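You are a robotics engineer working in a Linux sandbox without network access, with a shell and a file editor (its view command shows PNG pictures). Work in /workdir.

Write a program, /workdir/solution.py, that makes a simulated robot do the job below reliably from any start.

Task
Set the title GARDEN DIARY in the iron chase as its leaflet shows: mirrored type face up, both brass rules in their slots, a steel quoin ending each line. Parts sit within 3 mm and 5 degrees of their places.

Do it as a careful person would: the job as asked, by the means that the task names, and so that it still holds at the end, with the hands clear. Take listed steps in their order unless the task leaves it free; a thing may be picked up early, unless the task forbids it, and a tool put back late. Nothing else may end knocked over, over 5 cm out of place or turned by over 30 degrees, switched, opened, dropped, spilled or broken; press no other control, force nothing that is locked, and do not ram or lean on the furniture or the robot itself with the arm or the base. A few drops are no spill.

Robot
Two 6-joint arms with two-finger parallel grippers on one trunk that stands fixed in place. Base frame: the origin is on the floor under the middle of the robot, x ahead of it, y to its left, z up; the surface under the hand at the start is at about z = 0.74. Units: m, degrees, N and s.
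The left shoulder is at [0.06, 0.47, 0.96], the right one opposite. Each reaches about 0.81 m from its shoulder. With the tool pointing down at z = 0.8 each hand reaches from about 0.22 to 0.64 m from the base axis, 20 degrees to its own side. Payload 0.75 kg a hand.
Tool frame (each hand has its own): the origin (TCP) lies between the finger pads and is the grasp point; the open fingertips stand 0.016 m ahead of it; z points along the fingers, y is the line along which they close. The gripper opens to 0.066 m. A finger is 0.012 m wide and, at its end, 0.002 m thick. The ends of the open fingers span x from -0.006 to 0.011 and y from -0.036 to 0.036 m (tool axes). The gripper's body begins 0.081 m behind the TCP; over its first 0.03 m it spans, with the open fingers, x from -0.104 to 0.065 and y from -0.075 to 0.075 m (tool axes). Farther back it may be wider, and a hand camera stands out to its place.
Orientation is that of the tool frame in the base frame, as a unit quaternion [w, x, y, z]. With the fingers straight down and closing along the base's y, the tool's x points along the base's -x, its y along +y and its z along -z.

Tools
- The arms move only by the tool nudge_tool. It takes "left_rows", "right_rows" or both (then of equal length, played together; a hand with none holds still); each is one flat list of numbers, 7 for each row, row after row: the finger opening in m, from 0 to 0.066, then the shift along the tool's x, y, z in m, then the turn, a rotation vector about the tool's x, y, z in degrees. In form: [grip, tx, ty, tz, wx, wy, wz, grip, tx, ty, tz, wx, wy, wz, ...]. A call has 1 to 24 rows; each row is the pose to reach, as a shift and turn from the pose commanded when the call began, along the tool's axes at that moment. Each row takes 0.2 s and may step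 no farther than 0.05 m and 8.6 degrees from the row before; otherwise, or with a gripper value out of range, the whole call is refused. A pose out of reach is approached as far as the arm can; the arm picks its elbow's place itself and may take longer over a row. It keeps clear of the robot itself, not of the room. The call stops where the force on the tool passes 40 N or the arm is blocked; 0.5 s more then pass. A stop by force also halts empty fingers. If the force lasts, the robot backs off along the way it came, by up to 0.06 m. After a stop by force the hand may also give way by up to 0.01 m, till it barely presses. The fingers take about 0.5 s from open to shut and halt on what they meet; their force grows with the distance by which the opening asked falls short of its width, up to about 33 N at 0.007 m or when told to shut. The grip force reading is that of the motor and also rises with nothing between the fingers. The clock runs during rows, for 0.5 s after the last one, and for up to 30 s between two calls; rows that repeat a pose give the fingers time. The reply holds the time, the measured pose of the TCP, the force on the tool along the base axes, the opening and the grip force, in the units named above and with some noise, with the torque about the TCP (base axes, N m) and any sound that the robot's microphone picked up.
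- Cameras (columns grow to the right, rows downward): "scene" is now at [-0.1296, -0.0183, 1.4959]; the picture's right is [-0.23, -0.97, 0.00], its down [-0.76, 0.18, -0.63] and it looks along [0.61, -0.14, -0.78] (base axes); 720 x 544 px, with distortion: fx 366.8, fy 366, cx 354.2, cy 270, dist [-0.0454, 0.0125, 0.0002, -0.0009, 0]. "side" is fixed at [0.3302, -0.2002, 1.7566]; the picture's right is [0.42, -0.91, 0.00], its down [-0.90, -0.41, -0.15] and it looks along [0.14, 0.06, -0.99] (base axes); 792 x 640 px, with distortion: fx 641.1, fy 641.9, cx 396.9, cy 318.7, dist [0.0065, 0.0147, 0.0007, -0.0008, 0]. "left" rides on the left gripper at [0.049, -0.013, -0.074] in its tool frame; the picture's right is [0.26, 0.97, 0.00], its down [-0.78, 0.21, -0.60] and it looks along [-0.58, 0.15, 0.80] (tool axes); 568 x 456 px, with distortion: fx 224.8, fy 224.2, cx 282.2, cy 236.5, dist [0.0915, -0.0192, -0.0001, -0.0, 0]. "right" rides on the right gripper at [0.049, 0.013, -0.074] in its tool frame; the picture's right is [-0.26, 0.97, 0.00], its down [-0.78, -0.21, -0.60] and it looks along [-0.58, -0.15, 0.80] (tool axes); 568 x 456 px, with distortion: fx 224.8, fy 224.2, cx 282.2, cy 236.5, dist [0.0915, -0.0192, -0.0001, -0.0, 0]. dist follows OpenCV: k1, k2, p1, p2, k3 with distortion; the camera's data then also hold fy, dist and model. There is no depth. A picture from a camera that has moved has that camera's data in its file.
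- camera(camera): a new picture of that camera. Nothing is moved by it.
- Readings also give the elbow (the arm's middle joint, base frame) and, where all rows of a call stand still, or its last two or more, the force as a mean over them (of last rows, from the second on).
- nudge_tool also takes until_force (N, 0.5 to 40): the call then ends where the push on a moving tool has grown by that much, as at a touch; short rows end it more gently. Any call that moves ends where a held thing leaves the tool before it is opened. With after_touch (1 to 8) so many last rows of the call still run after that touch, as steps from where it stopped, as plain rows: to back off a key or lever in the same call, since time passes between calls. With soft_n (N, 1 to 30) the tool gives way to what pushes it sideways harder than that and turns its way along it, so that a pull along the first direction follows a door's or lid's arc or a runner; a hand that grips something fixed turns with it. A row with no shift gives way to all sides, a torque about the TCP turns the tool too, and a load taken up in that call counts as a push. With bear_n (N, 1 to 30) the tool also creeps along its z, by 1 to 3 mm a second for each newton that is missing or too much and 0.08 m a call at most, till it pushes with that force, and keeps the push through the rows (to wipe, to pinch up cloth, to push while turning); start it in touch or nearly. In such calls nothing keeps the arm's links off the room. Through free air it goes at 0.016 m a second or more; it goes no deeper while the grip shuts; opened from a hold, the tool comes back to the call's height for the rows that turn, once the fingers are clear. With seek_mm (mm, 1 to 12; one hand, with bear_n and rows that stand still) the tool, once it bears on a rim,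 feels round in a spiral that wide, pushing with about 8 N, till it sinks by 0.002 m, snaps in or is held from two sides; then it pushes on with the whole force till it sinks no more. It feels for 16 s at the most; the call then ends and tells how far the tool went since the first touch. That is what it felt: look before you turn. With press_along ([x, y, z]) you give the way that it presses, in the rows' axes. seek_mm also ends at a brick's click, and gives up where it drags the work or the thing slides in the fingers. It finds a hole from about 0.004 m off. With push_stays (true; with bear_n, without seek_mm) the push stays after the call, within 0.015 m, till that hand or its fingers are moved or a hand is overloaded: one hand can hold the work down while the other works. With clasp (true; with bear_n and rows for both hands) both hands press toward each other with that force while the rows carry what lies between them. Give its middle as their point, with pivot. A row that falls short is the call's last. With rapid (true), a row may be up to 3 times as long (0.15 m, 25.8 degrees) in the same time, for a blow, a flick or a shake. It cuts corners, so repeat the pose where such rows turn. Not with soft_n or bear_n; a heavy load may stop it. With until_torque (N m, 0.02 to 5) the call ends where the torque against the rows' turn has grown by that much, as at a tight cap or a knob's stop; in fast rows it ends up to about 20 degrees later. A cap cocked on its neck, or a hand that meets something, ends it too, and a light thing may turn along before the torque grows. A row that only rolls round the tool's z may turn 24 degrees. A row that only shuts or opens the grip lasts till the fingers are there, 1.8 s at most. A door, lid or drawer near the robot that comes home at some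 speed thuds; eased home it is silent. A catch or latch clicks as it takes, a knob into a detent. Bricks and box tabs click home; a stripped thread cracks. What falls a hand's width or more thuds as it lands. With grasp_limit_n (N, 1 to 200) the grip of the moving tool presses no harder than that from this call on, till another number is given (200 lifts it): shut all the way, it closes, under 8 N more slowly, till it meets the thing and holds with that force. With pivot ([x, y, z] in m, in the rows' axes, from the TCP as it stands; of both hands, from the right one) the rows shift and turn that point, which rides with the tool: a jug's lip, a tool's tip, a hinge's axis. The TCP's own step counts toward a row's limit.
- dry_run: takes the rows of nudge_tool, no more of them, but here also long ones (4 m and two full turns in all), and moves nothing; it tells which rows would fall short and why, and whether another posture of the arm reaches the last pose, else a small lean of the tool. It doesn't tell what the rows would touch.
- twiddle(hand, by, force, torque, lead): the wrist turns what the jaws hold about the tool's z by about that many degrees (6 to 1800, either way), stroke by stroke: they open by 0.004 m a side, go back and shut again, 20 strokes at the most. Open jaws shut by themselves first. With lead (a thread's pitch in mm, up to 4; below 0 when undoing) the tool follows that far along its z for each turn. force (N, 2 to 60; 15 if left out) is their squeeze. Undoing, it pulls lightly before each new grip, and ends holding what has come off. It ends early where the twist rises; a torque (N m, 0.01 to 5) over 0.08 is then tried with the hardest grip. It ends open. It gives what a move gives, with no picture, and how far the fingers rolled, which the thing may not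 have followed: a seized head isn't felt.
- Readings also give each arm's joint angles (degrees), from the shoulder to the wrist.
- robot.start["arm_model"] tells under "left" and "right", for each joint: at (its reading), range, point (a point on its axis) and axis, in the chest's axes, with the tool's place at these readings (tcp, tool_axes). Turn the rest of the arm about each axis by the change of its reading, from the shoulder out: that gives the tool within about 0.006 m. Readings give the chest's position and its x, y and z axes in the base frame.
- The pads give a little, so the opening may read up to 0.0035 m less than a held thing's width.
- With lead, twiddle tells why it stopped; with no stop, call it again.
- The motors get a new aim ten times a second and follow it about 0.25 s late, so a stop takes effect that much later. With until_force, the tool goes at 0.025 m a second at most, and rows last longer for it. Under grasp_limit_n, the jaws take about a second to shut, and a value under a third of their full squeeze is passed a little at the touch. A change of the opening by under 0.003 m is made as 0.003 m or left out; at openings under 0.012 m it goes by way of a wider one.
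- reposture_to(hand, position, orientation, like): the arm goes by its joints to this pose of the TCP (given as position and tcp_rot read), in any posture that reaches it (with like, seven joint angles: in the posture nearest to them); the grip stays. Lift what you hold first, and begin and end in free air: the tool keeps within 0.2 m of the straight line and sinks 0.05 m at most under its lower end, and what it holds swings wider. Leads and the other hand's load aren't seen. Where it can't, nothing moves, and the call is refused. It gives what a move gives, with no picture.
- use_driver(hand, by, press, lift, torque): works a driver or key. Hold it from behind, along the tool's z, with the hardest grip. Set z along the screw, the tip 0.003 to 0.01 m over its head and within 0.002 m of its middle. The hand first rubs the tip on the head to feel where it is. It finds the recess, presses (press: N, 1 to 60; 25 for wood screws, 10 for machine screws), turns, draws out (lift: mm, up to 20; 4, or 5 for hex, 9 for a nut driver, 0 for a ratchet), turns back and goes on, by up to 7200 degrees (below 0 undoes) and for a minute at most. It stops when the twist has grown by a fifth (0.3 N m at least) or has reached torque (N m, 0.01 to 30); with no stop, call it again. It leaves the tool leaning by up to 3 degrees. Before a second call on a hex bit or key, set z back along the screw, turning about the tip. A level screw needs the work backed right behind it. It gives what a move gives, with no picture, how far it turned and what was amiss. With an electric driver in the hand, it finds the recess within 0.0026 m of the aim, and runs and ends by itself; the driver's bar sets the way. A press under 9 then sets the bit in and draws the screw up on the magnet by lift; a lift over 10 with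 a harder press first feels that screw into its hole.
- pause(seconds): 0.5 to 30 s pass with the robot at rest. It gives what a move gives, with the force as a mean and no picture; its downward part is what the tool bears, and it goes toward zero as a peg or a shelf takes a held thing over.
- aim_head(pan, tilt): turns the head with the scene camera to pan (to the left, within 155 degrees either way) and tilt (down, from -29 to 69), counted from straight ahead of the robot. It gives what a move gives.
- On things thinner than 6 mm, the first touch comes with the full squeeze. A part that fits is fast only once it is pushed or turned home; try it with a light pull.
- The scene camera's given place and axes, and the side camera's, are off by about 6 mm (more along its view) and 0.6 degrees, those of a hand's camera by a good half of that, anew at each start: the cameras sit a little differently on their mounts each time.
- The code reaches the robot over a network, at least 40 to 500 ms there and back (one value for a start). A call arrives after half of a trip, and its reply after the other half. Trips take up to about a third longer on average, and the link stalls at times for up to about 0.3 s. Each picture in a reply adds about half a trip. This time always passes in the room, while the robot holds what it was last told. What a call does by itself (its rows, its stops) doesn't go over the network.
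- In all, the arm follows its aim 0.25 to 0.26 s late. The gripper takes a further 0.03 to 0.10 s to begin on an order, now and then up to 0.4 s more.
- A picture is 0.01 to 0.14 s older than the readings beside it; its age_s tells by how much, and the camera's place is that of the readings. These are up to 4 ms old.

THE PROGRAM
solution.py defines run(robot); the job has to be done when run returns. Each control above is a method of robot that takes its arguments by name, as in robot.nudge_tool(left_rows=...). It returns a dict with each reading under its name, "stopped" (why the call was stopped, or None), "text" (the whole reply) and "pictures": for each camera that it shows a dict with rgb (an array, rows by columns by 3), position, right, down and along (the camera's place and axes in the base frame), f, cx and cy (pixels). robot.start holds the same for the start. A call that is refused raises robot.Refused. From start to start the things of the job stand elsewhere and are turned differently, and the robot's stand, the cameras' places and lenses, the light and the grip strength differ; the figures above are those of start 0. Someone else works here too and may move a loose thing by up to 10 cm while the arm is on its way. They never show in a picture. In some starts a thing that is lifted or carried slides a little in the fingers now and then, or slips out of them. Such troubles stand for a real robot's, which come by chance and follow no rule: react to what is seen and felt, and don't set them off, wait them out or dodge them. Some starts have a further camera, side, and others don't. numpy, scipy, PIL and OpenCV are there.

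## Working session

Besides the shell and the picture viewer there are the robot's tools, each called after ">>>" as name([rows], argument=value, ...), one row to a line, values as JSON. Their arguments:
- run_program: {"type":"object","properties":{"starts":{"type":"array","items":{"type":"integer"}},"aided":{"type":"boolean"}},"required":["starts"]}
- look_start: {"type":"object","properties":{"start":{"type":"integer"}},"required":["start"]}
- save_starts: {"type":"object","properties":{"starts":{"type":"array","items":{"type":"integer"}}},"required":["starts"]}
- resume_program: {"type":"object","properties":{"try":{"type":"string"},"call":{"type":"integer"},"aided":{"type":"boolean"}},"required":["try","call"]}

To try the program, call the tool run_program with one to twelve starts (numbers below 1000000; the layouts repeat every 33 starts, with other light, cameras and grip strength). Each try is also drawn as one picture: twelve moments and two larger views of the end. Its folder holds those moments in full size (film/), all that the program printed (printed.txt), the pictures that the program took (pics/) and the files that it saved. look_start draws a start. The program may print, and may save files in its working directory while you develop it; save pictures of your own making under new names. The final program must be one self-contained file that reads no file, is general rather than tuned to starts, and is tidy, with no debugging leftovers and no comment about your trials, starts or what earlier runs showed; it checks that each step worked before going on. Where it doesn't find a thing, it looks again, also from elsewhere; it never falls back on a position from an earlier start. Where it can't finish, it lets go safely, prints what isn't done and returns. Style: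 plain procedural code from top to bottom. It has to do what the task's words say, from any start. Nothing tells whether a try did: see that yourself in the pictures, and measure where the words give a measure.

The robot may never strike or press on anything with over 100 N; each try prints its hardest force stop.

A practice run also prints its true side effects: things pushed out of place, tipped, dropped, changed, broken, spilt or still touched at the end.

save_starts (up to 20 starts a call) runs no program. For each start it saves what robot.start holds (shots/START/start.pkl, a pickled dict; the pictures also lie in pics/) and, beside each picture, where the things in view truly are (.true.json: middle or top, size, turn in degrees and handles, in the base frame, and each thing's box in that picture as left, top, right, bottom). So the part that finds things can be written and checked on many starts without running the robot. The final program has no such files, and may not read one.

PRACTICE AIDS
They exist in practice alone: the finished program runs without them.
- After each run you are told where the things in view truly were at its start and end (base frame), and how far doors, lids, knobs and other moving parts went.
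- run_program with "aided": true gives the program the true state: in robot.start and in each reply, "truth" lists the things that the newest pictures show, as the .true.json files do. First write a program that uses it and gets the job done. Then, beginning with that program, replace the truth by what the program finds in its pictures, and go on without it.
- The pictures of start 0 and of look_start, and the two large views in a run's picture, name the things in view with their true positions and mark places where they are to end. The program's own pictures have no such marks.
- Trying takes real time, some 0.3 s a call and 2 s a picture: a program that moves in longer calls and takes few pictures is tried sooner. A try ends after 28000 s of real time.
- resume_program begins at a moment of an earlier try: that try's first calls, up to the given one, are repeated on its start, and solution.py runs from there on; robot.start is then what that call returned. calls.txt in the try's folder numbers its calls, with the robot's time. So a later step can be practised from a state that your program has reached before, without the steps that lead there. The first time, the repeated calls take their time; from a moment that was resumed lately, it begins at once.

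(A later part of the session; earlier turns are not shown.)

View /workdir/runs/077_start472/film.png

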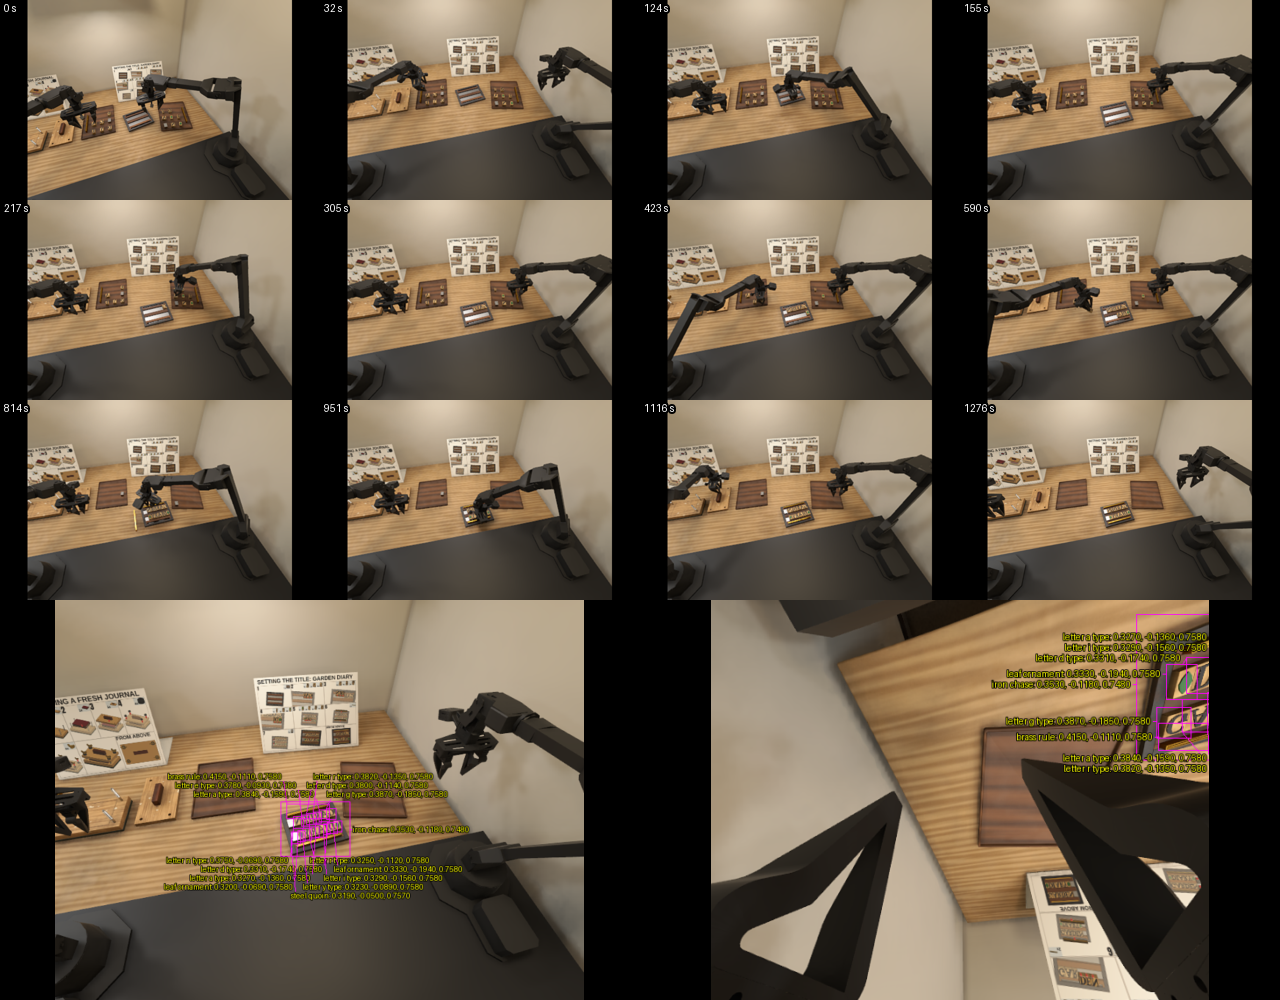

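```bash
cd /workdir
cat src/00_head.py src/30_find.py src/50_survey.py
```

```text
"""Sets the title GARDEN DIARY in the iron chase: mirrored type, two brass rules and two steel quoins.

The head camera finds the chase and the trays. Each arm calibrates itself on the type that its own camera sees.
The right hand draws the chase into its reach and sets every part; what it cannot reach, a hand first brings to a
clear spot on the table. Lengths are in metres and angles in degrees, except joint angles and twists (radians).
"""
import functools
import itertools

import cv2
import numpy as np
from scipy.ndimage import binary_closing, binary_opening, gaussian_filter1d, label, maximum_filter, median_filter
from scipy.optimize import least_squares
from scipy.spatial.transform import Rotation

# The title as the leaflet shows it. Mirrored type runs from the right end of a line to the left.
LINES = (("G", "A", "R", "D", "E", "N", "quoin"), ("leaf", "D", "I", "A", "R", "Y", "leaf", "quoin"))

# The parts' bodies (along the line, across it, height) and the outlines of their reliefs in tenths of a millimetre.
WIDTHS = {"G": 0.0244, "A": 0.0275, "R": 0.0199, "D": 0.0229, "E": 0.0183, "N": 0.0261, "I": 0.0129, "Y": 0.0215,
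          "leaf": 0.0170, "quoin": 0.0220}
QUOINS = {"quoin": (0.022, 0.032, 0.021), "upended quoin": (0.021, 0.022, 0.032)}
RULES = {"rule": (0.150, 0.008, 0.023), "fallen rule": (0.150, 0.023, 0.008)}
TUMBLED = {f"{how} {kind}": size for kind, width in WIDTHS.items() if kind != "quoin" for how, size in (
    ("fallen", (0.0206, 0.032, width)), ("upended", (0.0206, width, 0.032)), ("overturned", (width, 0.032, 0.023)))}
SIZE = {**{kind: (width, 0.032, 0.0206) for kind, width in WIDTHS.items()}, **QUOINS, **RULES, **TUMBLED}
LETTERS = tuple("GARDENIY")
EITHER_WAY = ("N", "I", "leaf", *QUOINS, *RULES, *TUMBLED)   # these look the same after a half turn
RELIEF = 0.0024
GLYPHS = {
    "G": "-84 121 -59 131 -25 139 24 137 65 121 94 89 110 42 113 -19 100 -75 77 -107 51 -127 13 -137 -40 -135 -91 "
         "-121 -92 -35 -111 -26 -110 -11 -15 -11 -15 -26 -41 -33 -40 -109 -19 -115 6 -114 28 -105 45 -83 59 -42 60 "
         "23 51 70 31 104 -5 115 -42 109 -66 93 -69 61 -85 58",
    "A": "-26 138 26 138 109 -113 126 -122 126 -137 54 -137 57 -122 84 -115 63 -48 -25 -48 -47 -115 -23 -122 -20 "
         "-137 -127 -137 -127 -123 -109 -115 / 17 87 57 -23 -18 -23",
    "R": "-15 137 87 137 89 121 69 111 69 -113 87 -122 88 -137 8 -137 11 -121 30 -115 29 -21 10 -25 -34 -137 -89 "
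         "-137 -86 -121 -69 -114 -29 -19 -52 8 -60 47 -58 88 -45 118 / 30 113 29 1 -5 5 -19 28 -20 86 -8 109",
    "D": "-17 137 101 137 103 122 78 110 78 -113 101 -121 103 -136 -23 -137 -58 -123 -84 -97 -101 -43 -103 32 -91 "
         "82 -75 106 -52 126 / 29 113 29 -113 -13 -113 -34 -99 -47 -69 -51 -18 -50 34 -44 65 -33 89 -11 108",
    "E": "-70 138 80 138 79 121 59 112 59 -113 79 -122 81 -138 -78 -137 -81 -60 -69 -61 -58 -112 15 -113 16 -10 "
         "-27 -10 -34 -39 -46 -41 -46 44 -34 44 -28 16 16 15 15 112 -50 111 -58 67 -70 67",
    "N": "-117 137 -37 136 -39 120 -68 112 -67 -34 43 136 121 137 118 120 92 111 91 -115 117 -123 117 -138 38 -137 "
         "42 -123 70 -115 69 75 -68 -135 -90 -139 -89 111 -117 121",
    "I": "-53 135 50 137 49 119 27 112 27 -116 49 -122 49 -137 -52 -137 -50 -122 -25 -114 -25 111 -50 120",
    "Y": "-97 139 -32 138 -35 122 -55 112 -16 5 23 112 1 121 0 139 93 140 96 122 77 113 21 -27 21 -112 48 -121 52 "
         "-137 -55 -138 -52 -121 -25 -113 -24 -27 -77 111 -97 123",
    "leaf": "0 133 47 70 67 -1 47 -74 0 -135 -46 -72 -64 0 -45 71",
}

# The chase: distances from its middle, and heights over the table.
OUTER, INNER = (0.0960, 0.0799), (0.0820, 0.0668)
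CHANNEL, SLOT, SLOT_END = (0.01105, 0.0438), (0.0581, 0.0668), 0.0757
BED, STRIP, FRAME = 0.006, 0.0157, 0.016
TABLE, TABLE_EDGE = 0.74, 0.23
SLAB = (0.198, 0.772, 0.829)   # what the arms stand on, with a margin: its front, underside and top
TRAY, TRAY_FLOOR, TRAY_RIM = (0.290, 0.228), 0.004, 0.011

# Rough colours, as (top, side) for the solids. The sides of steel mirror the ground.
TABLE_COLOUR, TRAY_COLOUR, SHADE = (195, 150, 90), (105, 68, 45), (115, 85, 48)
BOXWOOD, INK, GREEN = ((200, 160, 95), (125, 92, 46)), ((70, 66, 62), (40, 35, 30)), ((70, 120, 55), (35, 60, 28))
STEEL, BRASS = ((190, 186, 180), None), ((175, 125, 32), (78, 42, 8))
IRON, FURNITURE = ((75, 72, 68), (26, 25, 23)), ((130, 82, 52), (50, 28, 14))
BED_COLOURS = ((185, 178, 160), (40, 40, 40))

# A finger in the tool's frame, y counted outward from the opening: five points round the outline of its end
# (inner face, tip, back), and points that enclose the rest of it.
FINGER_END = np.array([[-10.0, 2.3, -10.0], [-1.05, -0.1, 15.6], [8.9, -0.1, 15.6], [8.9, 2.0, 15.6], [14.1, 12.8, -10.0]]) / 1000
FINGER_ROOT = np.array([[-34, 7, -75], [22, 6, -48], [22, 30, -48], [22, 30, -75], [22, 6, -75]]) / 1000
KNUCKLE = np.array([[x, y, z] for x in (-5, 29) for y in (5, 30) for z in (-42, -62)]) / 1000
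CAMERA_BROW = np.array([[66, y, -61] for y in range(-36, 37, 12)]) / 1000   # the camera's foremost edge
HAND_BODY = np.array([[x, y, z] for x in (-104, -60, -20, 20, 65) for y in (-75, -35, 0, 35, 75) for z in (-81, -111)]) / 1000
PINCH = np.array([0.004, 0.0, 0.0156])   # the middle between the fingertips' edges
OPEN = 0.066

HANDS = ("right", "left")
PARK = {"right": (0.28, -0.48, 1.01), "left": (0.30, 0.45, 1.0)}    # out of the head camera's way
ASIDE = {"right": (0.36, -0.38, 0.88), "left": (0.34, 0.30, 0.92)}   # out of the other hand's way
CARRY = TABLE + 0.068   # height of the fingertips between two places
HOVER = 0.035           # how far over a grasp the hand takes its last look
GRIP_HEIGHT = 0.0132    # fingertips over the foot of a held part
DOWN = np.diag([-1.0, 1.0, -1.0, 1.0])   # fingers straight down, the camera on the robot's side

ARMS = {}    # for each hand: its model, its calibration and its present state
WORLD = {}   # the robot, and what is known of the table
# ---------------------------------------------------------------- finding things in a picture

def grid(xs, ys, z):
    return np.stack([*np.meshgrid(xs, ys), np.full((len(ys), len(xs)), z)], -1)


def overhead(view, xs, ys, z):
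    """A level plane as seen from straight above, indexed by [y, x], and where the picture shows it."""
    points = apply(inverse(view["T"]), grid(xs, ys, z))
    pixels = project(view, points)
    shown = (sample(view["open"], pixels) > 0) & (np.hypot(points[..., 0], points[..., 1]) < 1.7 * points[..., 2])
    return sample(view["image"], pixels), shown


@functools.cache
def templates(kind, step):
    """A thing from above at many turns: its feature, the turns, the patterns and the weights of their pixels."""
    if kind == "chase":
        model, feature, rim, turns = chase_model(), greyness, 0.012, np.arange(0, 180, 3.0)
    elif kind == "tray":
        model, feature, rim, turns = tray_model(), brightness, 0.024, np.arange(0, 180, 3.0)
    elif kind in GLYPHS:
        model, feature, rim, turns = part_model(kind), inkiness, -0.0003, np.arange(0, 360, 10.0)
    elif kind in TUMBLED:
        model, feature, rim, turns = part_model(kind), brightness, 0.005, np.arange(0, 180, 7.5)
    elif kind in QUOINS:
        model, feature, rim, turns = part_model(kind), greyness, 0.006, np.arange(0, 180, 7.5)
    else:
        model, feature, rim, turns = part_model(kind), yellowness, 0.010, np.arange(0, 180, 2.0)
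    half = np.max([np.abs(box["T"][:2, 3]) + box["half"][:2] for box in model], 0) + rim
    radius = int(np.linalg.norm(half) / step) + 1
    fine = np.arange(-3 * radius, 3 * radius + 1) * step / 3
    points = grid(fine, fine, 0.0)
    colours = cast(np.array([0, 0, 10.0]), points.reshape(-1, 3) - [0, 0, 10.0], model, SHADE if kind in TUMBLED else TABLE_COLOUR)[0]
    weight = (np.abs(points[..., :2]) < half).all(-1).astype(np.float32)
    if kind == "chase":
        weight[(colours.reshape(points.shape) == BED_COLOURS[0]).all(-1) & (np.abs(points[..., 1]) < SLOT[0])] = 0
    pattern = feature(colours.reshape(points.shape)).astype(np.float32)
    both = cv2.GaussianBlur(np.dstack([pattern * weight, weight]), (0, 0), 1.6)
    cells = grid(fine[::3], fine[::3], 0.0)
    turned = np.array([sample(both, (cells @ about("z", yaw))[..., :2] * 3 / step + 3 * radius) for yaw in turns])
    weights = (turned[..., 1] > 0.75).reshape(len(turns), -1).astype(np.float32)
    patterns = (turned[..., 0] / np.maximum(turned[..., 1], 0.1)).reshape(len(turns), -1)
    patterns = (patterns - (patterns * weights).sum(1, keepdims=True) / weights.sum(1, keepdims=True)) * weights
    return feature, turns, patterns / np.linalg.norm(patterns, axis=1, keepdims=True), weights


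def scan(view, kind, xs, ys, z, least):
    """Template search on a level plane. Returns the local best matches as (score, kind, x, y, yaw), best first."""
    feature, turns, patterns, weights = templates(kind, round(xs[1] - xs[0], 5))
    colours, shown = overhead(view, xs, ys, z)
    if not shown.any():
        return []
    image = feature(colours)
    image = np.where(shown, image - np.median(image[shown]), 0).astype(np.float32)
    size = int(round(patterns.shape[1] ** 0.5))
    if kind in GLYPHS:
        shown &= cv2.blur(image ** 2, (size // 2, size // 2)) - cv2.blur(image, (size // 2, size // 2)) ** 2 > 0.1 ** 2
    elif kind in TUMBLED:
        shown &= image > cv2.blur(image, (size, size)) + 0.02
    elif kind in SIZE:
        shown &= image > 0.18
    rows, columns = np.nonzero(shown)
    windows = np.lib.stride_tricks.sliding_window_view(np.pad(image, size // 2), (size, size))
    best, which, area = np.zeros(image.shape), np.zeros(image.shape, int), weights.sum(1)
    for first in range(0, len(rows), 1000):
        at = rows[first:first + 1000], columns[first:first + 1000]
        patches = windows[at].reshape(len(at[0]), -1)
        variance = patches ** 2 @ weights.T - (patches @ weights.T) ** 2 / area
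        score = patches @ patterns.T / np.sqrt(np.maximum(variance, 0) + area * 0.03 ** 2)
        best[at], which[at] = score.max(1), score.argmax(1)
    peaks = np.argwhere((best > least) & (best == maximum_filter(best, max(5, size // 3))))
    return sorted(((best[i, j], kind, xs[j], ys[i], turns[which[i, j]]) for i, j in peaks), reverse=True)


def finger_points(points, side, opening):
    return (points + [0, opening / 2, 0]) * [1, side, 1]


def past_fingers(view, mount, opening, margin):
    """The pixels of a hand's camera that its fingers leave free."""
    free = np.ones(view["rgb"].shape[:2], np.uint8)
    for side in (-1, 1):
        for piece in (np.vstack([FINGER_END, FINGER_ROOT]), KNUCKLE):
            corners = apply(inverse(mount), finger_points(piece, side, opening))
            lines = np.linspace(corners[:, None], corners[None], 6).reshape(-1, 3)
            cv2.fillConvexPoly(free, cv2.convexHull(project(view, lines).round().astype(np.int32)), 0)
    return cv2.erode(free, np.ones((2 * margin + 1,) * 2, np.uint8), borderValue=0)
# ---------------------------------------------------------------- what lies where

class Trouble(Exception):
    """The job cannot go on."""


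def within(T, half, points, margin=0.0):
    """Which points lie over a rectangle of the given half sizes at the pose T."""
    local = (np.asarray(points)[..., :2] - T[:2, 3]) @ T[:2, :2]
    return (np.abs(local) < np.asarray(half)[:2] + margin).all(-1)


def ground_at(point):
    """Height and colour of what a loose part stands on."""
    if any(within(tray, np.array(TRAY) / 2, point) for tray in WORLD["trays"].values()):
        return TABLE + TRAY_FLOOR, TRAY_COLOUR
    return TABLE, TABLE_COLOUR


def chase_in(view, wood):
    """The empty chase in the head's picture, turned so that its lighter strip lies along the second line, or None."""
    but_paper = dict(view, open=cv2.erode((view["image"][..., 2] < 0.75 * wood[0]).astype(np.uint8), np.ones((3, 3))))
    for _, _, x, y, yaw in scan(but_paper, "chase", np.arange(0.25, 0.8, 0.005), np.arange(-0.55, 0.35, 0.005), TABLE + FRAME, 0.4)[:3]:
        fit = fit_model(view, inverse(view["T"]) @ flat(x, y, TABLE, yaw), chase_model(),
                        (0.01, 0.01, 0.002, 0.005, 0.005, 0.1), (4, 2), spacing=0.005)
        strips = grid(np.linspace(-0.07, 0.07, 29), np.array([1, -1]) * (CHANNEL[1] + SLOT[0]) / 2, STRIP)
        first, second = np.median(brightness(sample(view["image"], project(view, apply(fit["T"], strips)))), axis=1)
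        if fit["share"] > 0.6 and 0.04 < abs(first - second) < 0.5:
            T = view["T"] @ fit["T"]
            return flat(*T[:2, 3], TABLE, yaw_of(T) + 180 * (first > second))
    return None


def trays_in(view, wood):
    """The two trays in the head's picture, the right one first."""
    only_wood = dict(view, open=(greyness(cv2.blur(view["image"], (3, 3))) < 1.45 * greyness(wood)).astype(np.uint8))
    matches = scan(only_wood, "tray", np.arange(0.15, 0.9, 0.008), np.arange(-0.8, 0.5, 0.008), TABLE + 0.008, 0.45)[:2]
    fits = [view["T"] @ fit_model(view, inverse(view["T"]) @ flat(x, y, TABLE, yaw), tray_model(), (0.01, 0.01, 0.0005, 0.002, 0.002, 0.1),
                                  (6, 3), spacing=0.005)["T"] for _, _, x, y, yaw in sorted(matches, key=lambda match: match[3])]
    return [flat(*T[:2, 3], TABLE, yaw_of(T)) for T in fits]


def wall_in(view, wood):
    """The y at which the table ends at the wall on the right."""
    ys = np.arange(-0.45, -0.9, -0.004)
    table, shown = overhead(view, np.arange(0.27, 0.75, 0.01), ys, TABLE)
    return ys[np.argmax(np.mean(shown & (goldenness(table) > goldenness(wood) - 0.09), axis=1) < 0.15)]


def look_over_table():
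    """Finds the chase, the trays and the wall with the head's camera."""
    for pan, tilt in ((-12, 50), (-25, 55), (5, 55), (-12, 40), (-12, 62)):
        WORLD["robot"].aim_head(pan=pan, tilt=tilt)
        view = look("scene")
        wood = np.median(overhead(view, np.arange(0.245, 0.29, 0.005), np.arange(-0.45, 0.2, 0.005), TABLE)[0], axis=(0, 1))
        chase, trays, wall = chase_in(view, wood), trays_in(view, wood), wall_in(view, wood)
        if chase is not None and len(trays) == 2 and wall < trays[0][1, 3] - TRAY[1] / 2:
            WORLD.update(chase=chase, trays=dict(zip(HANDS, trays)), wall=wall)
            return
    raise Trouble("the chase and the two trays were not found")


def fit_part(view, kind, T, rough=False, expected=False):
    """Measures a loose part near the pose T. The leeway is wide while the arm is not calibrated.

    A plain wooden block shows faintly on the table, so less of it has to agree where it is expected."""
    leeway = (0.01, 0.01, 0.008, 0.07, 0.07, 0.2) if rough else (0.01, 0.01, 0.002, 0.008, 0.008, 0.2)
    reaches = (14, 8, 3, 2) if kind in RULES else (6, 3, 2)
    ground = SHADE if kind in TUMBLED else ground_at(T[:3, 3])[1]
    length, width, height = SIZE[kind]
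    models = [part_model(kind)]
    if kind in QUOINS:   # its foot is chamfered, so one that has tumbled looks narrower or wider
        models += [[block([-x / 2, -width / 2, 0], [x / 2, width / 2, height], STEEL)] for x in (0.016, 0.0186, 0.02, 0.021, 0.0235)]
    fit = max((fit_model(view, inverse(view["T"]) @ T, model, leeway, reaches, ground=ground) for model in models),
              key=lambda fit: fit["share"])
    share = fit["share"]
    if kind in GLYPHS:
        share = (share + share_of(fit, fit["points"][:, 2] > height + RELIEF / 2)) / 2
    top = grid(np.linspace(-0.47, 0.47, 29) * length, np.array([-0.3, 0, 0.3]) * width, height)
    top = sample(view["image"], project(view, apply(fit["T"], top)))
    if kind in RULES:   # a bright grain of the table has a rule's outline, and a rule's side looks like a fallen one
        ends = share_of(fit, np.abs(fit["directions"][:, 0]) < 0.1)
        fit["sure"] = share > 0.5 and fit["count"] > 70 and np.percentile(goldenness(top), 90) > 0.5 and (kind == "rule" or ends > 0.4)
    elif kind in TUMBLED:
        plain = np.median(goldenness(top)) > 0.18 and np.std(brightness(top)) < 0.1
        fit["sure"] = plain and share > (0.64 if expected else 0.84) and fit["count"] > 40
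    elif kind in QUOINS:
        grey = np.percentile(goldenness(top[:, 6:-6]), 85) < 0.22
        fit["sure"] = grey and share > (0.72 if kind == "quoin" else 0.6) and fit["count"] > 47
    else:
        fit["sure"] = share > 0.72 and fit["count"] > 70
    fit["merit"] = fit["count"] * share ** 4 * (0.5 if kind == "upended quoin" else 1)   # a quoin's top looks like its side
    return fit


def family(kind):
    """What a part is, however it lies."""
    return kind.split()[-1]


def kinds_with(sought):
    """The kinds of part that are always looked for, and the sought one also in the ways it may lie once it has tumbled."""
    return [kind for kind in SIZE if kind in RULES or family(kind) in (kind, sought)]


def parts_in(view, kinds, rough=False, near=None):
    """The loose parts in a hand's picture, or only those near a known part, as (kind, fit)."""
    half, middle, spots = 0.24, view["T"], []
    if near is not None:
        half, middle, spots = 0.11, near["T"], [[(1, near["kind"], *near["T"][:2, 3], yaw_of(near["T"]))]]
    xs, ys = (np.arange(-half, half, 0.002) + at for at in middle[:2, 3])
    matches = [match for kind in kinds for match in scan(view, kind, xs, ys, TABLE + SIZE[kind][2] + 0.003, 0.7 if kind in GLYPHS else 0.6)]
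    for match in sorted(matches, reverse=True):
        wanted = near is None or apart(middle, shift(*match[2:4])) < (0.04 if match[1] in RULES else 0.02)
        if wanted and not within(WORLD["chase"], OUTER, match[2:4], 0.0):
            spot = next((s for s in spots if np.hypot(*np.subtract(s[0][2:4], match[2:4])) < 0.012), None)
            spots.append([match]) if spot is None else spot.append(match)
    found = []
    for spot in spots:
        tried = [match for match in spot if match[1] not in TUMBLED][:4] + [match for match in spot if match[1] in TUMBLED][:4]
        fits = [(kind, fit_part(view, kind, flat(x, y, ground_at((x, y))[0], yaw), rough, near is not None and near["kind"] in TUMBLED))
                for _, kind, x, y, yaw in tried]
        found += sorted((f for f in fits if f[1]["sure"]), key=lambda f: f[1]["merit"])[-1:]
    found.sort(key=lambda f: -f[1]["count"])
    return [f for i, f in enumerate(found)
            if all(np.linalg.norm(f[1]["T"][:3, 3] - other[1]["T"][:3, 3]) > 0.015 for other in found[:i])]


def upright(T):
    return flat(*T[:2, 3], ground_at(T[:3, 3])[0], yaw_of(T))


def forget(part):
    WORLD["loose"] = [other for other in WORLD["loose"] if other is not part]


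def note_part(kind, T, merit=np.inf):
    """Enters a part in the list of loose ones, unless something else has been seen better in that place."""
    rivals = [p for p in WORLD["loose"] if apart(p["T"], T) < (0.06 if p["kind"] in RULES and kind in RULES else 0.014)]
    if any(rival["merit"] > merit for rival in rivals):
        return None
    for rival in rivals:
        forget(rival)
    usual = yaw_of(rivals[0]["T"]) if rivals else yaw_of(T) if merit == np.inf else -90
    if kind in EITHER_WAY and abs(wrap(yaw_of(T) - usual)) > 90:
        T = T @ spin("z", 180)
    WORLD["loose"].append(dict(kind=kind, T=T, merit=min(merit, 1000)))
    return WORLD["loose"][-1]


def note_parts_in(view, sought=None):
    """Notes the parts in a picture, but no plain block where close looks have twice shown none: the table's grain can mimic one."""
    for kind, fit in parts_in(view, kinds_with(sought)):
        T = upright(view["T"] @ fit["T"])
        if kind not in TUMBLED or sum(p["kind"] == kind and apart(p["T"], T) < 0.01 for p in WORLD["missed"]) < 2:
            note_part(kind, T, fit["merit"])


def viewpoint(hand, point, yaw, lean=0.0, distance=0.2):
    """A reachable pose from which the hand's camera sees a point clear of the fingers, or None."""
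    bearing = from_shoulder(hand, point)[1]
    sight = ARMS[hand]["mount"] @ shift(0, -0.55 * distance, 0.835 * distance)
    for more in (0, 10, 20, 30, 40):
        rotation = (spin("z", bearing) @ spin("y", -lean - more) @ spin("z", yaw - bearing) @ DOWN)[:3, :3]
        T = pose(rotation, np.asarray(point) - rotation @ sight[:3, 3])
        T[2, 3] = max(T[2, 3], 0.82 + 0.001 * abs(lean + more))
        if T[0, 3] < 0.62 and reachable(hand, T, 2):
            return T
    return None


def survey(hand):
    """Looks at the hand's tray from several sides and calibrates the arm on the letters there. Returns the pictures."""
    tray = WORLD["trays"][hand][:3, 3] + [0, 0, 0.025]
    bearing = from_shoulder(hand, tray)[1]
    views, sightings = [], []
    for attempt in range(3):
        stations = ((-0.05, 0.04, -100, 0, 0.19), (-0.03, -0.05, -70, 15, 0.21), (-0.09, 0.0, -20, -10, 0.17),
                    (0.03, 0.0, 0, 25, 0.23), (-0.03, 0.0, 30, 0, 0.24), (-0.03, 0.06, 75, 18, 0.19), (-0.05, -0.04, 110, 0, 0.19))
        for x, y, yaw, lean, distance in stations:
            T = viewpoint(hand, tray + [x + 0.04 * attempt, y, 0], bearing + yaw + 15 * attempt, lean, distance)
            if T is not None and travel(hand, T, OPEN):
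                views.append(look(hand))
        if not views or not measure_mount(views):
            continue
        sightings = [(view, fit, kind, TABLE + TRAY_FLOOR) for view in map(aligned, views)
                     for kind, fit in parts_in(view, LETTERS, rough=True)
                     if within(WORLD["trays"][hand], np.array(TRAY) / 2, (view["T"] @ fit["T"])[:3, 3], 0.02)]
        if len(sightings) >= 12 and calibrate(hand, sightings) < 0.0012 + 0.0005 * attempt:
            return views
    raise Trouble(f"the {hand} arm could not be calibrated")


def match_arms(left_views):
    """Corrects the shoulders' zeros, which one arm cannot tell alone, so that both arms see a letter in one place."""
    letters = [(kind, (view["T"] @ fit["T"])[:3, 3]) for view in map(aligned, left_views) for kind, fit in parts_in(view, LETTERS)]
    for _, point in sorted(letters, key=lambda letter: from_shoulder("right", letter[1])[0])[:12:4]:
        T = viewpoint("right", point + [0, 0, 0.023], from_shoulder("right", point)[1])
        if T is None or not travel("right", T, OPEN):
            continue
        view = look("right")
        seen = [(kind, (view["T"] @ fit["T"])[:3, 3]) for kind, fit in parts_in(view, LETTERS)]
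        pairs = [(a, b) for kind, a in letters for other, b in seen if kind == other and np.linalg.norm(a - b) < 0.04]
        if pairs:
            middle = np.mean(pairs, axis=(0, 1))
            swings = [np.cross(ARMS[hand]["axes"][0], middle - ARMS[hand]["points"][0])[:2] for hand in HANDS]
            angles = np.linalg.solve(np.transpose(swings), np.median([a - b for a, b in pairs], axis=0)[:2])
            ARMS["right"]["offsets"][0] += angles[0]
            ARMS["left"]["offsets"][0] -= angles[1]
            return


def measure_tray(hand, views):
    """Corrects the rough place of a hand's tray, which the head's camera gave, by that hand's pictures."""
    tray, leeway = WORLD["trays"][hand], (0.015, 0.015, 0.0005, 0.002, 0.002, 0.03)
    fits = [fit_model(view, inverse(view["T"]) @ tray, tray_model(), leeway, (24, 12, 5, 3), spacing=0.005) for view in views]
    middles = [(view["T"] @ fit["T"])[:2, 3] for view, fit in zip(views, fits) if fit["count"] > 30]
    if len(middles) >= 3:
        WORLD["trays"][hand] = flat(*np.median(middles, axis=0), TABLE, yaw_of(tray))


def known(kind):
    """The loose parts of a kind, the nearest to the right arm first."""
    return sorted((p for p in WORLD["loose"] if family(p["kind"]) == kind), key=lambda p: from_shoulder("right", p["T"][:3, 3])[0])


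def search(kind, wanted, near, radius=1.0):
    """Looks over the table, outward from a point, till so many loose parts of a kind are known."""
    spots = [(near[0], near[1], yaw) for yaw in (0, 90, -90)]
    spots += [(x, y, yaw) for yaw in (0, 70) for x in np.arange(0.26, 0.75, 0.12) for y in np.arange(-0.6, 0.4, 0.15)]
    for x, y, yaw in sorted(spots, key=lambda s: np.hypot(s[0] - near[0], s[1] - near[1]) + 0.3 * (s[2] == 70)):
        if len(known(kind)) >= wanted:
            return
        hand = min(HANDS, key=lambda hand: from_shoulder(hand, (x, y))[0])
        T = viewpoint(hand, (x, y, TABLE + 0.023), from_shoulder(hand, (x, y))[1] + yaw)
        if np.hypot(x - near[0], y - near[1]) < radius and T is not None and travel(hand, T, OPEN):
            note_parts_in(look(hand), kind)
```

```bash
cd /workdir && cat src/60_handling.py src/90_run.py
```

```text
# ---------------------------------------------------------------- taking parts up and putting them down

def grip(kind, quarters=0, lean=0.0):
    """The tool's pose in the frame of a part that it holds: so many quarter turns round it, the camera's side leant down."""
    if kind == "fallen rule":   # low down, and off its middle to leave room for the other hand
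        return spin("z", 90 * quarters) @ shift(-0.016, 0, 0.001) @ DOWN @ spin("y", -lean) @ shift(*-PINCH)
    back = 0.7 * max(0.0, 0.0095 - SIZE[kind][0] / 2) * (quarters % 2 == 0)
    return shift(-back, 0, min(GRIP_HEIGHT, SIZE[kind][2] - 0.0074)) @ spin("z", 90 * quarters) @ DOWN @ spin("y", -lean) @ shift(*-PINCH)


def width_held(kind, hold):
    return np.abs(hold[:3, 1]) @ SIZE[kind]


def outline(half, spacing=0.006):
    """Points round a rectangle of the given half sizes."""
    corners = np.array([[1, 1, 0], [-1, 1, 0], [-1, -1, 0], [1, -1, 0]]) * [*half[:2], 0]
    return np.vstack([np.linspace(a, b, int(np.linalg.norm(b - a) / spacing) + 2) for a, b in zip(corners, np.roll(corners, 1, 0))])


def clearance(points, T, half):
    """The least distance of points from a rectangle, seen from above; negative if one lies inside."""
    beyond = np.abs((points[:, :2] - T[:2, 3]) @ T[:2, :2]) - np.asarray(half)[:2]
    return np.min(np.linalg.norm(np.maximum(beyond, 0), axis=1) + np.minimum(beyond.max(1), 0), initial=1.0)


def footprints(*but):
    """The loose parts as rectangles."""
    return [(part["T"], np.array(SIZE[part["kind"]]) / 2) for part in WORLD["loose"] if not any(part is other for other in but)]


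def rims():
    """The trays' rims as rectangles."""
    x, y = np.array(TRAY) / 2
    sides = ((shift(x - 0.0025), (0.0025, y)), (shift(0, y - 0.0025), (x, 0.0025)))
    return [(tray @ spin("z", half) @ T, size) for tray in WORLD["trays"].values() for half in (0, 180) for T, size in sides]


def hand_room(T, opening, things, height=0.034):
    """How far the open fingers and the camera at the pose T stay from rectangles of a height, which is that of type if none is given."""
    edges = np.vstack([np.linspace(FINGER_END[a], FINGER_END[b], 6) for a, b in ((1, 0), (3, 4), (1, 3))])
    points = apply(T, np.vstack([CAMERA_BROW, *(finger_points(edges, side, opening) for side in (-1, 1))]))
    points = points[points[:, 2] < TABLE + height]
    return min((clearance(points, *rectangle) for rectangle in things), default=1.0)


def room_beside(parts, T, opening):
    """How much room the fingers have beside these parts. On their way to shutting they must not meet a tray's rim either."""
    return min(hand_room(T, opening, footprints(*parts) + [(WORLD["chase"], OUTER)]),
               *(hand_room(T, gap, rims(), TRAY_RIM) for gap in np.arange(opening, 0, -0.008)))


def easiest_grasp(parts, ignoring=()):
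    """The easiest way for either hand to take one of these parts, or None.

    The plain grasp is the one in which parts are set. Others come in leant or askew, and the jaws turn the part straight."""
    ways = [(-100, "right", number, 0, 0, 0, 1) for number in range(len(parts))]
    for number, part in enumerate(parts):
        short = part["kind"] not in RULES
        ways += [(abs(lean) + 2.5 * abs(skew) + 8 * (quarters % 2) - 20 * spare + 35 * (hand == "left"),
                  hand, number, quarters, lean, skew, spare)
                 for hand in HANDS for quarters in range(0, 4, 2 - short) for lean in (0, 10, -10, 20, -20, 30, -30, 40, 45)
                 for skew in (0, 12, -12, 24, -24)[:1 + 4 * short] for spare in (1, -1.5) if lean >= 0 or part["kind"] != "fallen rule"]
    for cost, hand, number, quarters, lean, skew, spare in sorted(ways):
        part = parts[number]
        hold = grip(part["kind"], quarters, lean)
        T = part["T"] @ spin("z", skew) @ hold
        if reachable(hand, T, spare) and reachable(hand, lifted(T), spare):
            span = width_held(part["kind"], spin("z", skew) @ hold)
            for opening in (span + 0.018, span + 0.011):
                if room_beside([part, *ignoring], T, opening) > 0.003:
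                    return dict(hand=hand, part=part, hold=hold, T=T, opening=opening, plain=cost == -100)
    return None


def take(hand, part, T, hold):
    """Lowers the open hand round a part and shuts it. Returns the grip as it truly is, or None if the hand stays empty."""
    opening = ARMS[hand]["opening"]
    T = shift(z=max(0, ground_at(T[:3, 3])[0] - 0.001 - apply(T, PINCH)[2])) @ T
    if not (move(hand, shift(z=0.024) @ T) and settle(hand, T, 0.002)):
        return None
    truly = inverse(T @ inverse(hold)) @ tool_pose(hand)
    if not shut_on(hand, part["kind"], hold):
        move(hand, opening=opening)
        return None
    forget(part)
    return centred(truly, hold)


def pick(grasp):
    """Takes a part after a last look at it; if it is not there as known, notes what is. Returns the grip, or None."""
    hand, part, hold, T, opening = (grasp[key] for key in ("hand", "part", "hold", "T", "opening"))
    kind, from_part = part["kind"], inverse(part["T"]) @ T
    for rise in np.array([1, 2]) * HOVER + HOVER * (kind in RULES):
        hover = shift(*0.025 * (kind in RULES) * T[:2, 0], rise) @ T
        if not travel(hand, hover if reachable(hand, hover) else shift(z=HOVER) @ T, opening):
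            return None
        view = look(hand)
        if seen := [(other, view["T"] @ fit["T"]) for other, fit in parts_in(view, kinds_with(family(kind)), near=part)]:
            break
    else:
        WORLD["missed"].append(part)
    fresh = note_part(*seen[0]) if seen else None
    forget(part)
    if fresh is None or fresh["kind"] != kind:
        note_parts_in(view, family(kind))
        return None
    T = fresh["T"] @ from_part
    if abs(wrap(yaw_of(fresh["T"]) - yaw_of(part["T"]))) > 10 or not reachable(hand, T, -2) or room_beside([fresh], T, opening) < 0.001:
        return None
    return take(hand, fresh, T, hold)


def centred(truly, hold):
    """A grip once the jaws have shut: they leave the part its errors along and round the line between them only."""
    miss = twist(inverse(hold) @ truly)
    return hold @ untwist(miss * [1, 0, 1, 0, 1, 0])


def laden(hand):
    return ARMS[hand]["opening"] == 0 and ARMS[hand]["gap"] > 0.004


def holds(hand, kind, hold):
    return -0.0045 < ARMS[hand]["gap"] - width_held(kind, hold) < 0.002


def shut_on(hand, kind, hold):
    """Shuts the fingers. Returns whether they hold the part."""
    move(hand, opening=0)
    ARMS[hand]["load"] = kind, hold
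    return holds(hand, kind, hold)


def free_spot(hand, kind, hold, takings, shunned):
    """A pose on the bare table where a hand can put a part down and the right hand can take it in one of these grips, or None."""
    half = np.array(SIZE[kind][:2]) / 2 + (0, 0.016)
    things = footprints() + [(WORLD["chase"], OUTER)] + [(tray, np.array(TRAY) / 2) for tray in WORLD["trays"].values()]
    things += [(T, (0.02, 0.02)) for T in shunned]
    for taking in takings:
        spots = []
        for x, y, yaw in itertools.product(np.arange(0.26, 0.46, 0.015), np.arange(-0.45, 0.2, 0.015), range(-180, 180, 30)):
            T = flat(x, y, TABLE, yaw)
            reaches = [from_shoulder(h, apply(T @ g, (0, 0, -0.2)))[0] for h, g in ((hand, hold), ("right", taking))]
            if max(reaches) < 0.58:
                points = apply(T, outline(half, 0.015))
                room = min(points[:, 0].min() - TABLE_EDGE, *(clearance(points, *thing) for thing in things))
                spots.append((max(*reaches, 0.5) - 3 * min(room, 0.025) + 1e-5 * abs(yaw), room, x, y, yaw))
        for _, room, x, y, yaw in sorted(spots):
            T = flat(x, y, TABLE, yaw)
            if (room > 0.006 and reachable(hand, shift(-0.008) @ T @ hold, 2) and reachable("right", shift(-0.008) @ T @ taking, 4)
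                    and all(room_beside([], T @ way, width_held(kind, way) + 0.016) > 0.005 for way in (hold, taking))):
                return T
    return None


def put_down(hand, kind, hold, takings=()):
    """Stands a held part on a free spot of the table and lets go of it there. Returns it, or None if it has slipped out.

    Unless other grips are named, the right hand is to take it next, as nearly in the plain grip as there is room for."""
    takings = takings or [grip(kind, 0, lean) for lean in (0, 10, 20, 30) if lean == 0 or hand == "left"]
    tried = []
    while laden(hand):
        spot = free_spot(hand, kind, hold, takings, tried) if len(tried) < 5 else None
        if spot is None:
            raise Trouble("there is no free spot on the table")
        tried.append(spot)
        T = spot @ hold
        lowered = travel(hand, shift(z=0.03) @ T) and laden(hand) and move(hand, shift(z=-0.006) @ T, stride=0.008)
        if lowered and laden(hand) and tool_pose(hand)[2, 3] < T[2, 3] + 0.009:
            here = tool_pose(hand)
            move(hand, here, opening=ARMS[hand]["gap"] + 0.017)
            move(hand, lifted(here), stride=0.02)
            return note_part(kind, upright(here @ inverse(hold)))
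    return None
# ---------------------------------------------------------------- the job

def unset(kind):
    """How many parts of a kind are still to be set."""
    return sum(other == kind and index not in WORLD["set"] for index, (other, _) in enumerate(places()))


def next_grasp(kind):
    """A grasp of a part of this kind or, where none has room round it, of a part that stands in the way."""
    parts = known(kind)
    grasp = easiest_grasp(parts)
    if grasp is not None or not parts:
        return grasp
    near = [other for other in WORLD["loose"] if other["kind"] != kind and apart(other["T"], parts[0]["T"]) < 0.15]
    for other in sorted(near, key=lambda other: apart(other["T"], parts[0]["T"])):
        grasp = easiest_grasp(parts, [other]) and easiest_grasp([other])
        if grasp is not None:
            return grasp
    return None


def fetch(kind):
    """Brings a part of this kind into the right hand, in the plain grip. Returns that grip."""
    baffled = 0
    for _ in range(30):
        search(kind, 1, WORLD["chase"][:3, 3])
        grasp = next_grasp(kind)
        if grasp is None and (baffled > 3 or not known(kind)):
            raise Trouble(f"no {kind} was found within reach")
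        if grasp is None:
            doubtful, baffled = known(kind)[0], baffled + 1
            if doubtful["kind"] == "fallen rule":
                make_room(doubtful)
            forget(doubtful)
            search(kind, unset(kind), doubtful["T"][:3, 3], 0.25)
            continue
        hand, taken = grasp["hand"], grasp["part"]["kind"]
        hold = pick(grasp)
        if hold is not None and taken == "fallen rule":
            (hand, hold), taken = hand_over(hand, hold), "rule"
        elif hold is not None and grasp["plain"] and family(taken) == kind:
            if taken == kind and (kind != "quoin" or ridged(hold)):
                return hold
            roll_over(taken, hold)
            hold = None
        if hold is not None:
            put_down(hand, taken, hold)
        look_for_missing(family(taken), hand)
    raise Trouble(f"no {kind} could be taken")


def take_out(index):
    """Takes a badly set part out of the chase. Returns the grip on it, or None if it has to be fetched anew.

    A rule is put down on the table, because the camera can't measure it between the fingers."""
    kind, hold = places()[index][0], grip_again(index)
    del WORLD["set"][index]
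    if hold is not None and kind != "rule":
        return hold
    if hold is not None:
        put_down("right", kind, hold)
    look_for_missing(kind, "right")
    return None


def set_part(index, hold=None):
    """Sets one part, which may be in the hand already, and checks it; if it is not seated it is taken out and set anew."""
    kind = places()[index][0]
    for attempt in range(5):
        hold = fetch(kind) if hold is None else hold
        if insert(index, hold):
            WORLD["set"][index] = places(spread=kind == "quoin")[index][1]
            if check_seat(index) or attempt >= 3:
                return
            hold = take_out(index)
        elif laden("right"):
            put_down("right", kind, hold)
            hold = None
            find_chase()
            draw_chase_near()
        else:
            hold = None
            look_for_missing(kind, "right")
    raise Trouble(f"the {kind} did not go in")


def mend(index):
    """Slides and presses a set type to its place; what can't be mended so is taken out and set anew."""
    kind, place = places()[index]
    hold = grip_again(index) if kind in GLYPHS else None
    if hold is not None:
        move("right", WORLD["chase"] @ place @ shift(-0.0015, 0, -0.001) @ hold, stride=0.001, dwell=1)
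        let_go(kind)
        WORLD["set"][index] = place
    elif not check_seat(index):
        set_part(index, take_out(index))


def go_over_work():
    """Looks at all set parts once more and mends those that are off. Returns those that are still not seen seated.

    Setting has pushed the lines up to their starts, so their last types may have to be slid back."""
    off = [index for index, (kind, place) in enumerate(places())
           if not check_seat(index) or (kind in GLYPHS and WORLD["set"][index][0, 3] - place[0, 3] > 0.002)]
    for index in reversed(off):
        mend(index)
    return [index for index in off if not check_seat(index)]


def prepare():
    """Finds the things, calibrates the arms and brings the chase into reach."""
    for hand in HANDS:
        park(hand)
    look_over_table()
    surveys = {hand: survey(hand) for hand in ("left", "right")}
    match_arms(surveys["left"])
    find_chase()
    for hand, views in surveys.items():
        views = [aligned(view) for view in views]
        measure_tray(hand, views)
        for view in views:
            note_parts_in(view)
    draw_chase_near()


def clear_hands():
    """Puts down what a hand still holds, on a free spot or else right under it, and takes both hands away."""
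    for hand, arm in ARMS.items():
        if laden(hand) and arm["load"]:
            kind, hold = arm["load"]
            try:
                put_down(hand, kind, hold)
            except Trouble:
                move(hand, upright(tool_pose(hand) @ inverse(hold)) @ hold, stride=0.008)
        if arm["opening"] == 0:
            move(hand, opening=arm["gap"] + 0.01)
    for hand in HANDS:
        park(hand)


def run(robot):
    WORLD.update(robot=robot, working=None, trays={}, loose=[], missed=[], set={})
    for hand in HANDS:
        set_up_arm(robot.start, hand)
    try:
        prepare()
        for index in range(len(places())):
            set_part(index)
        undone = go_over_work()
    except (Trouble, robot.Refused) as trouble:
        print(f"Stopped before the last check: {trouble}")
        undone = [index for index in range(len(places())) if index not in WORLD["set"]]
    clear_hands()
    if undone:
        print("Not set, or not seen seated:", ", ".join(f"{places()[index][0]} (part {index + 1})" for index in undone))
    else:
        print("All parts are set.")
```

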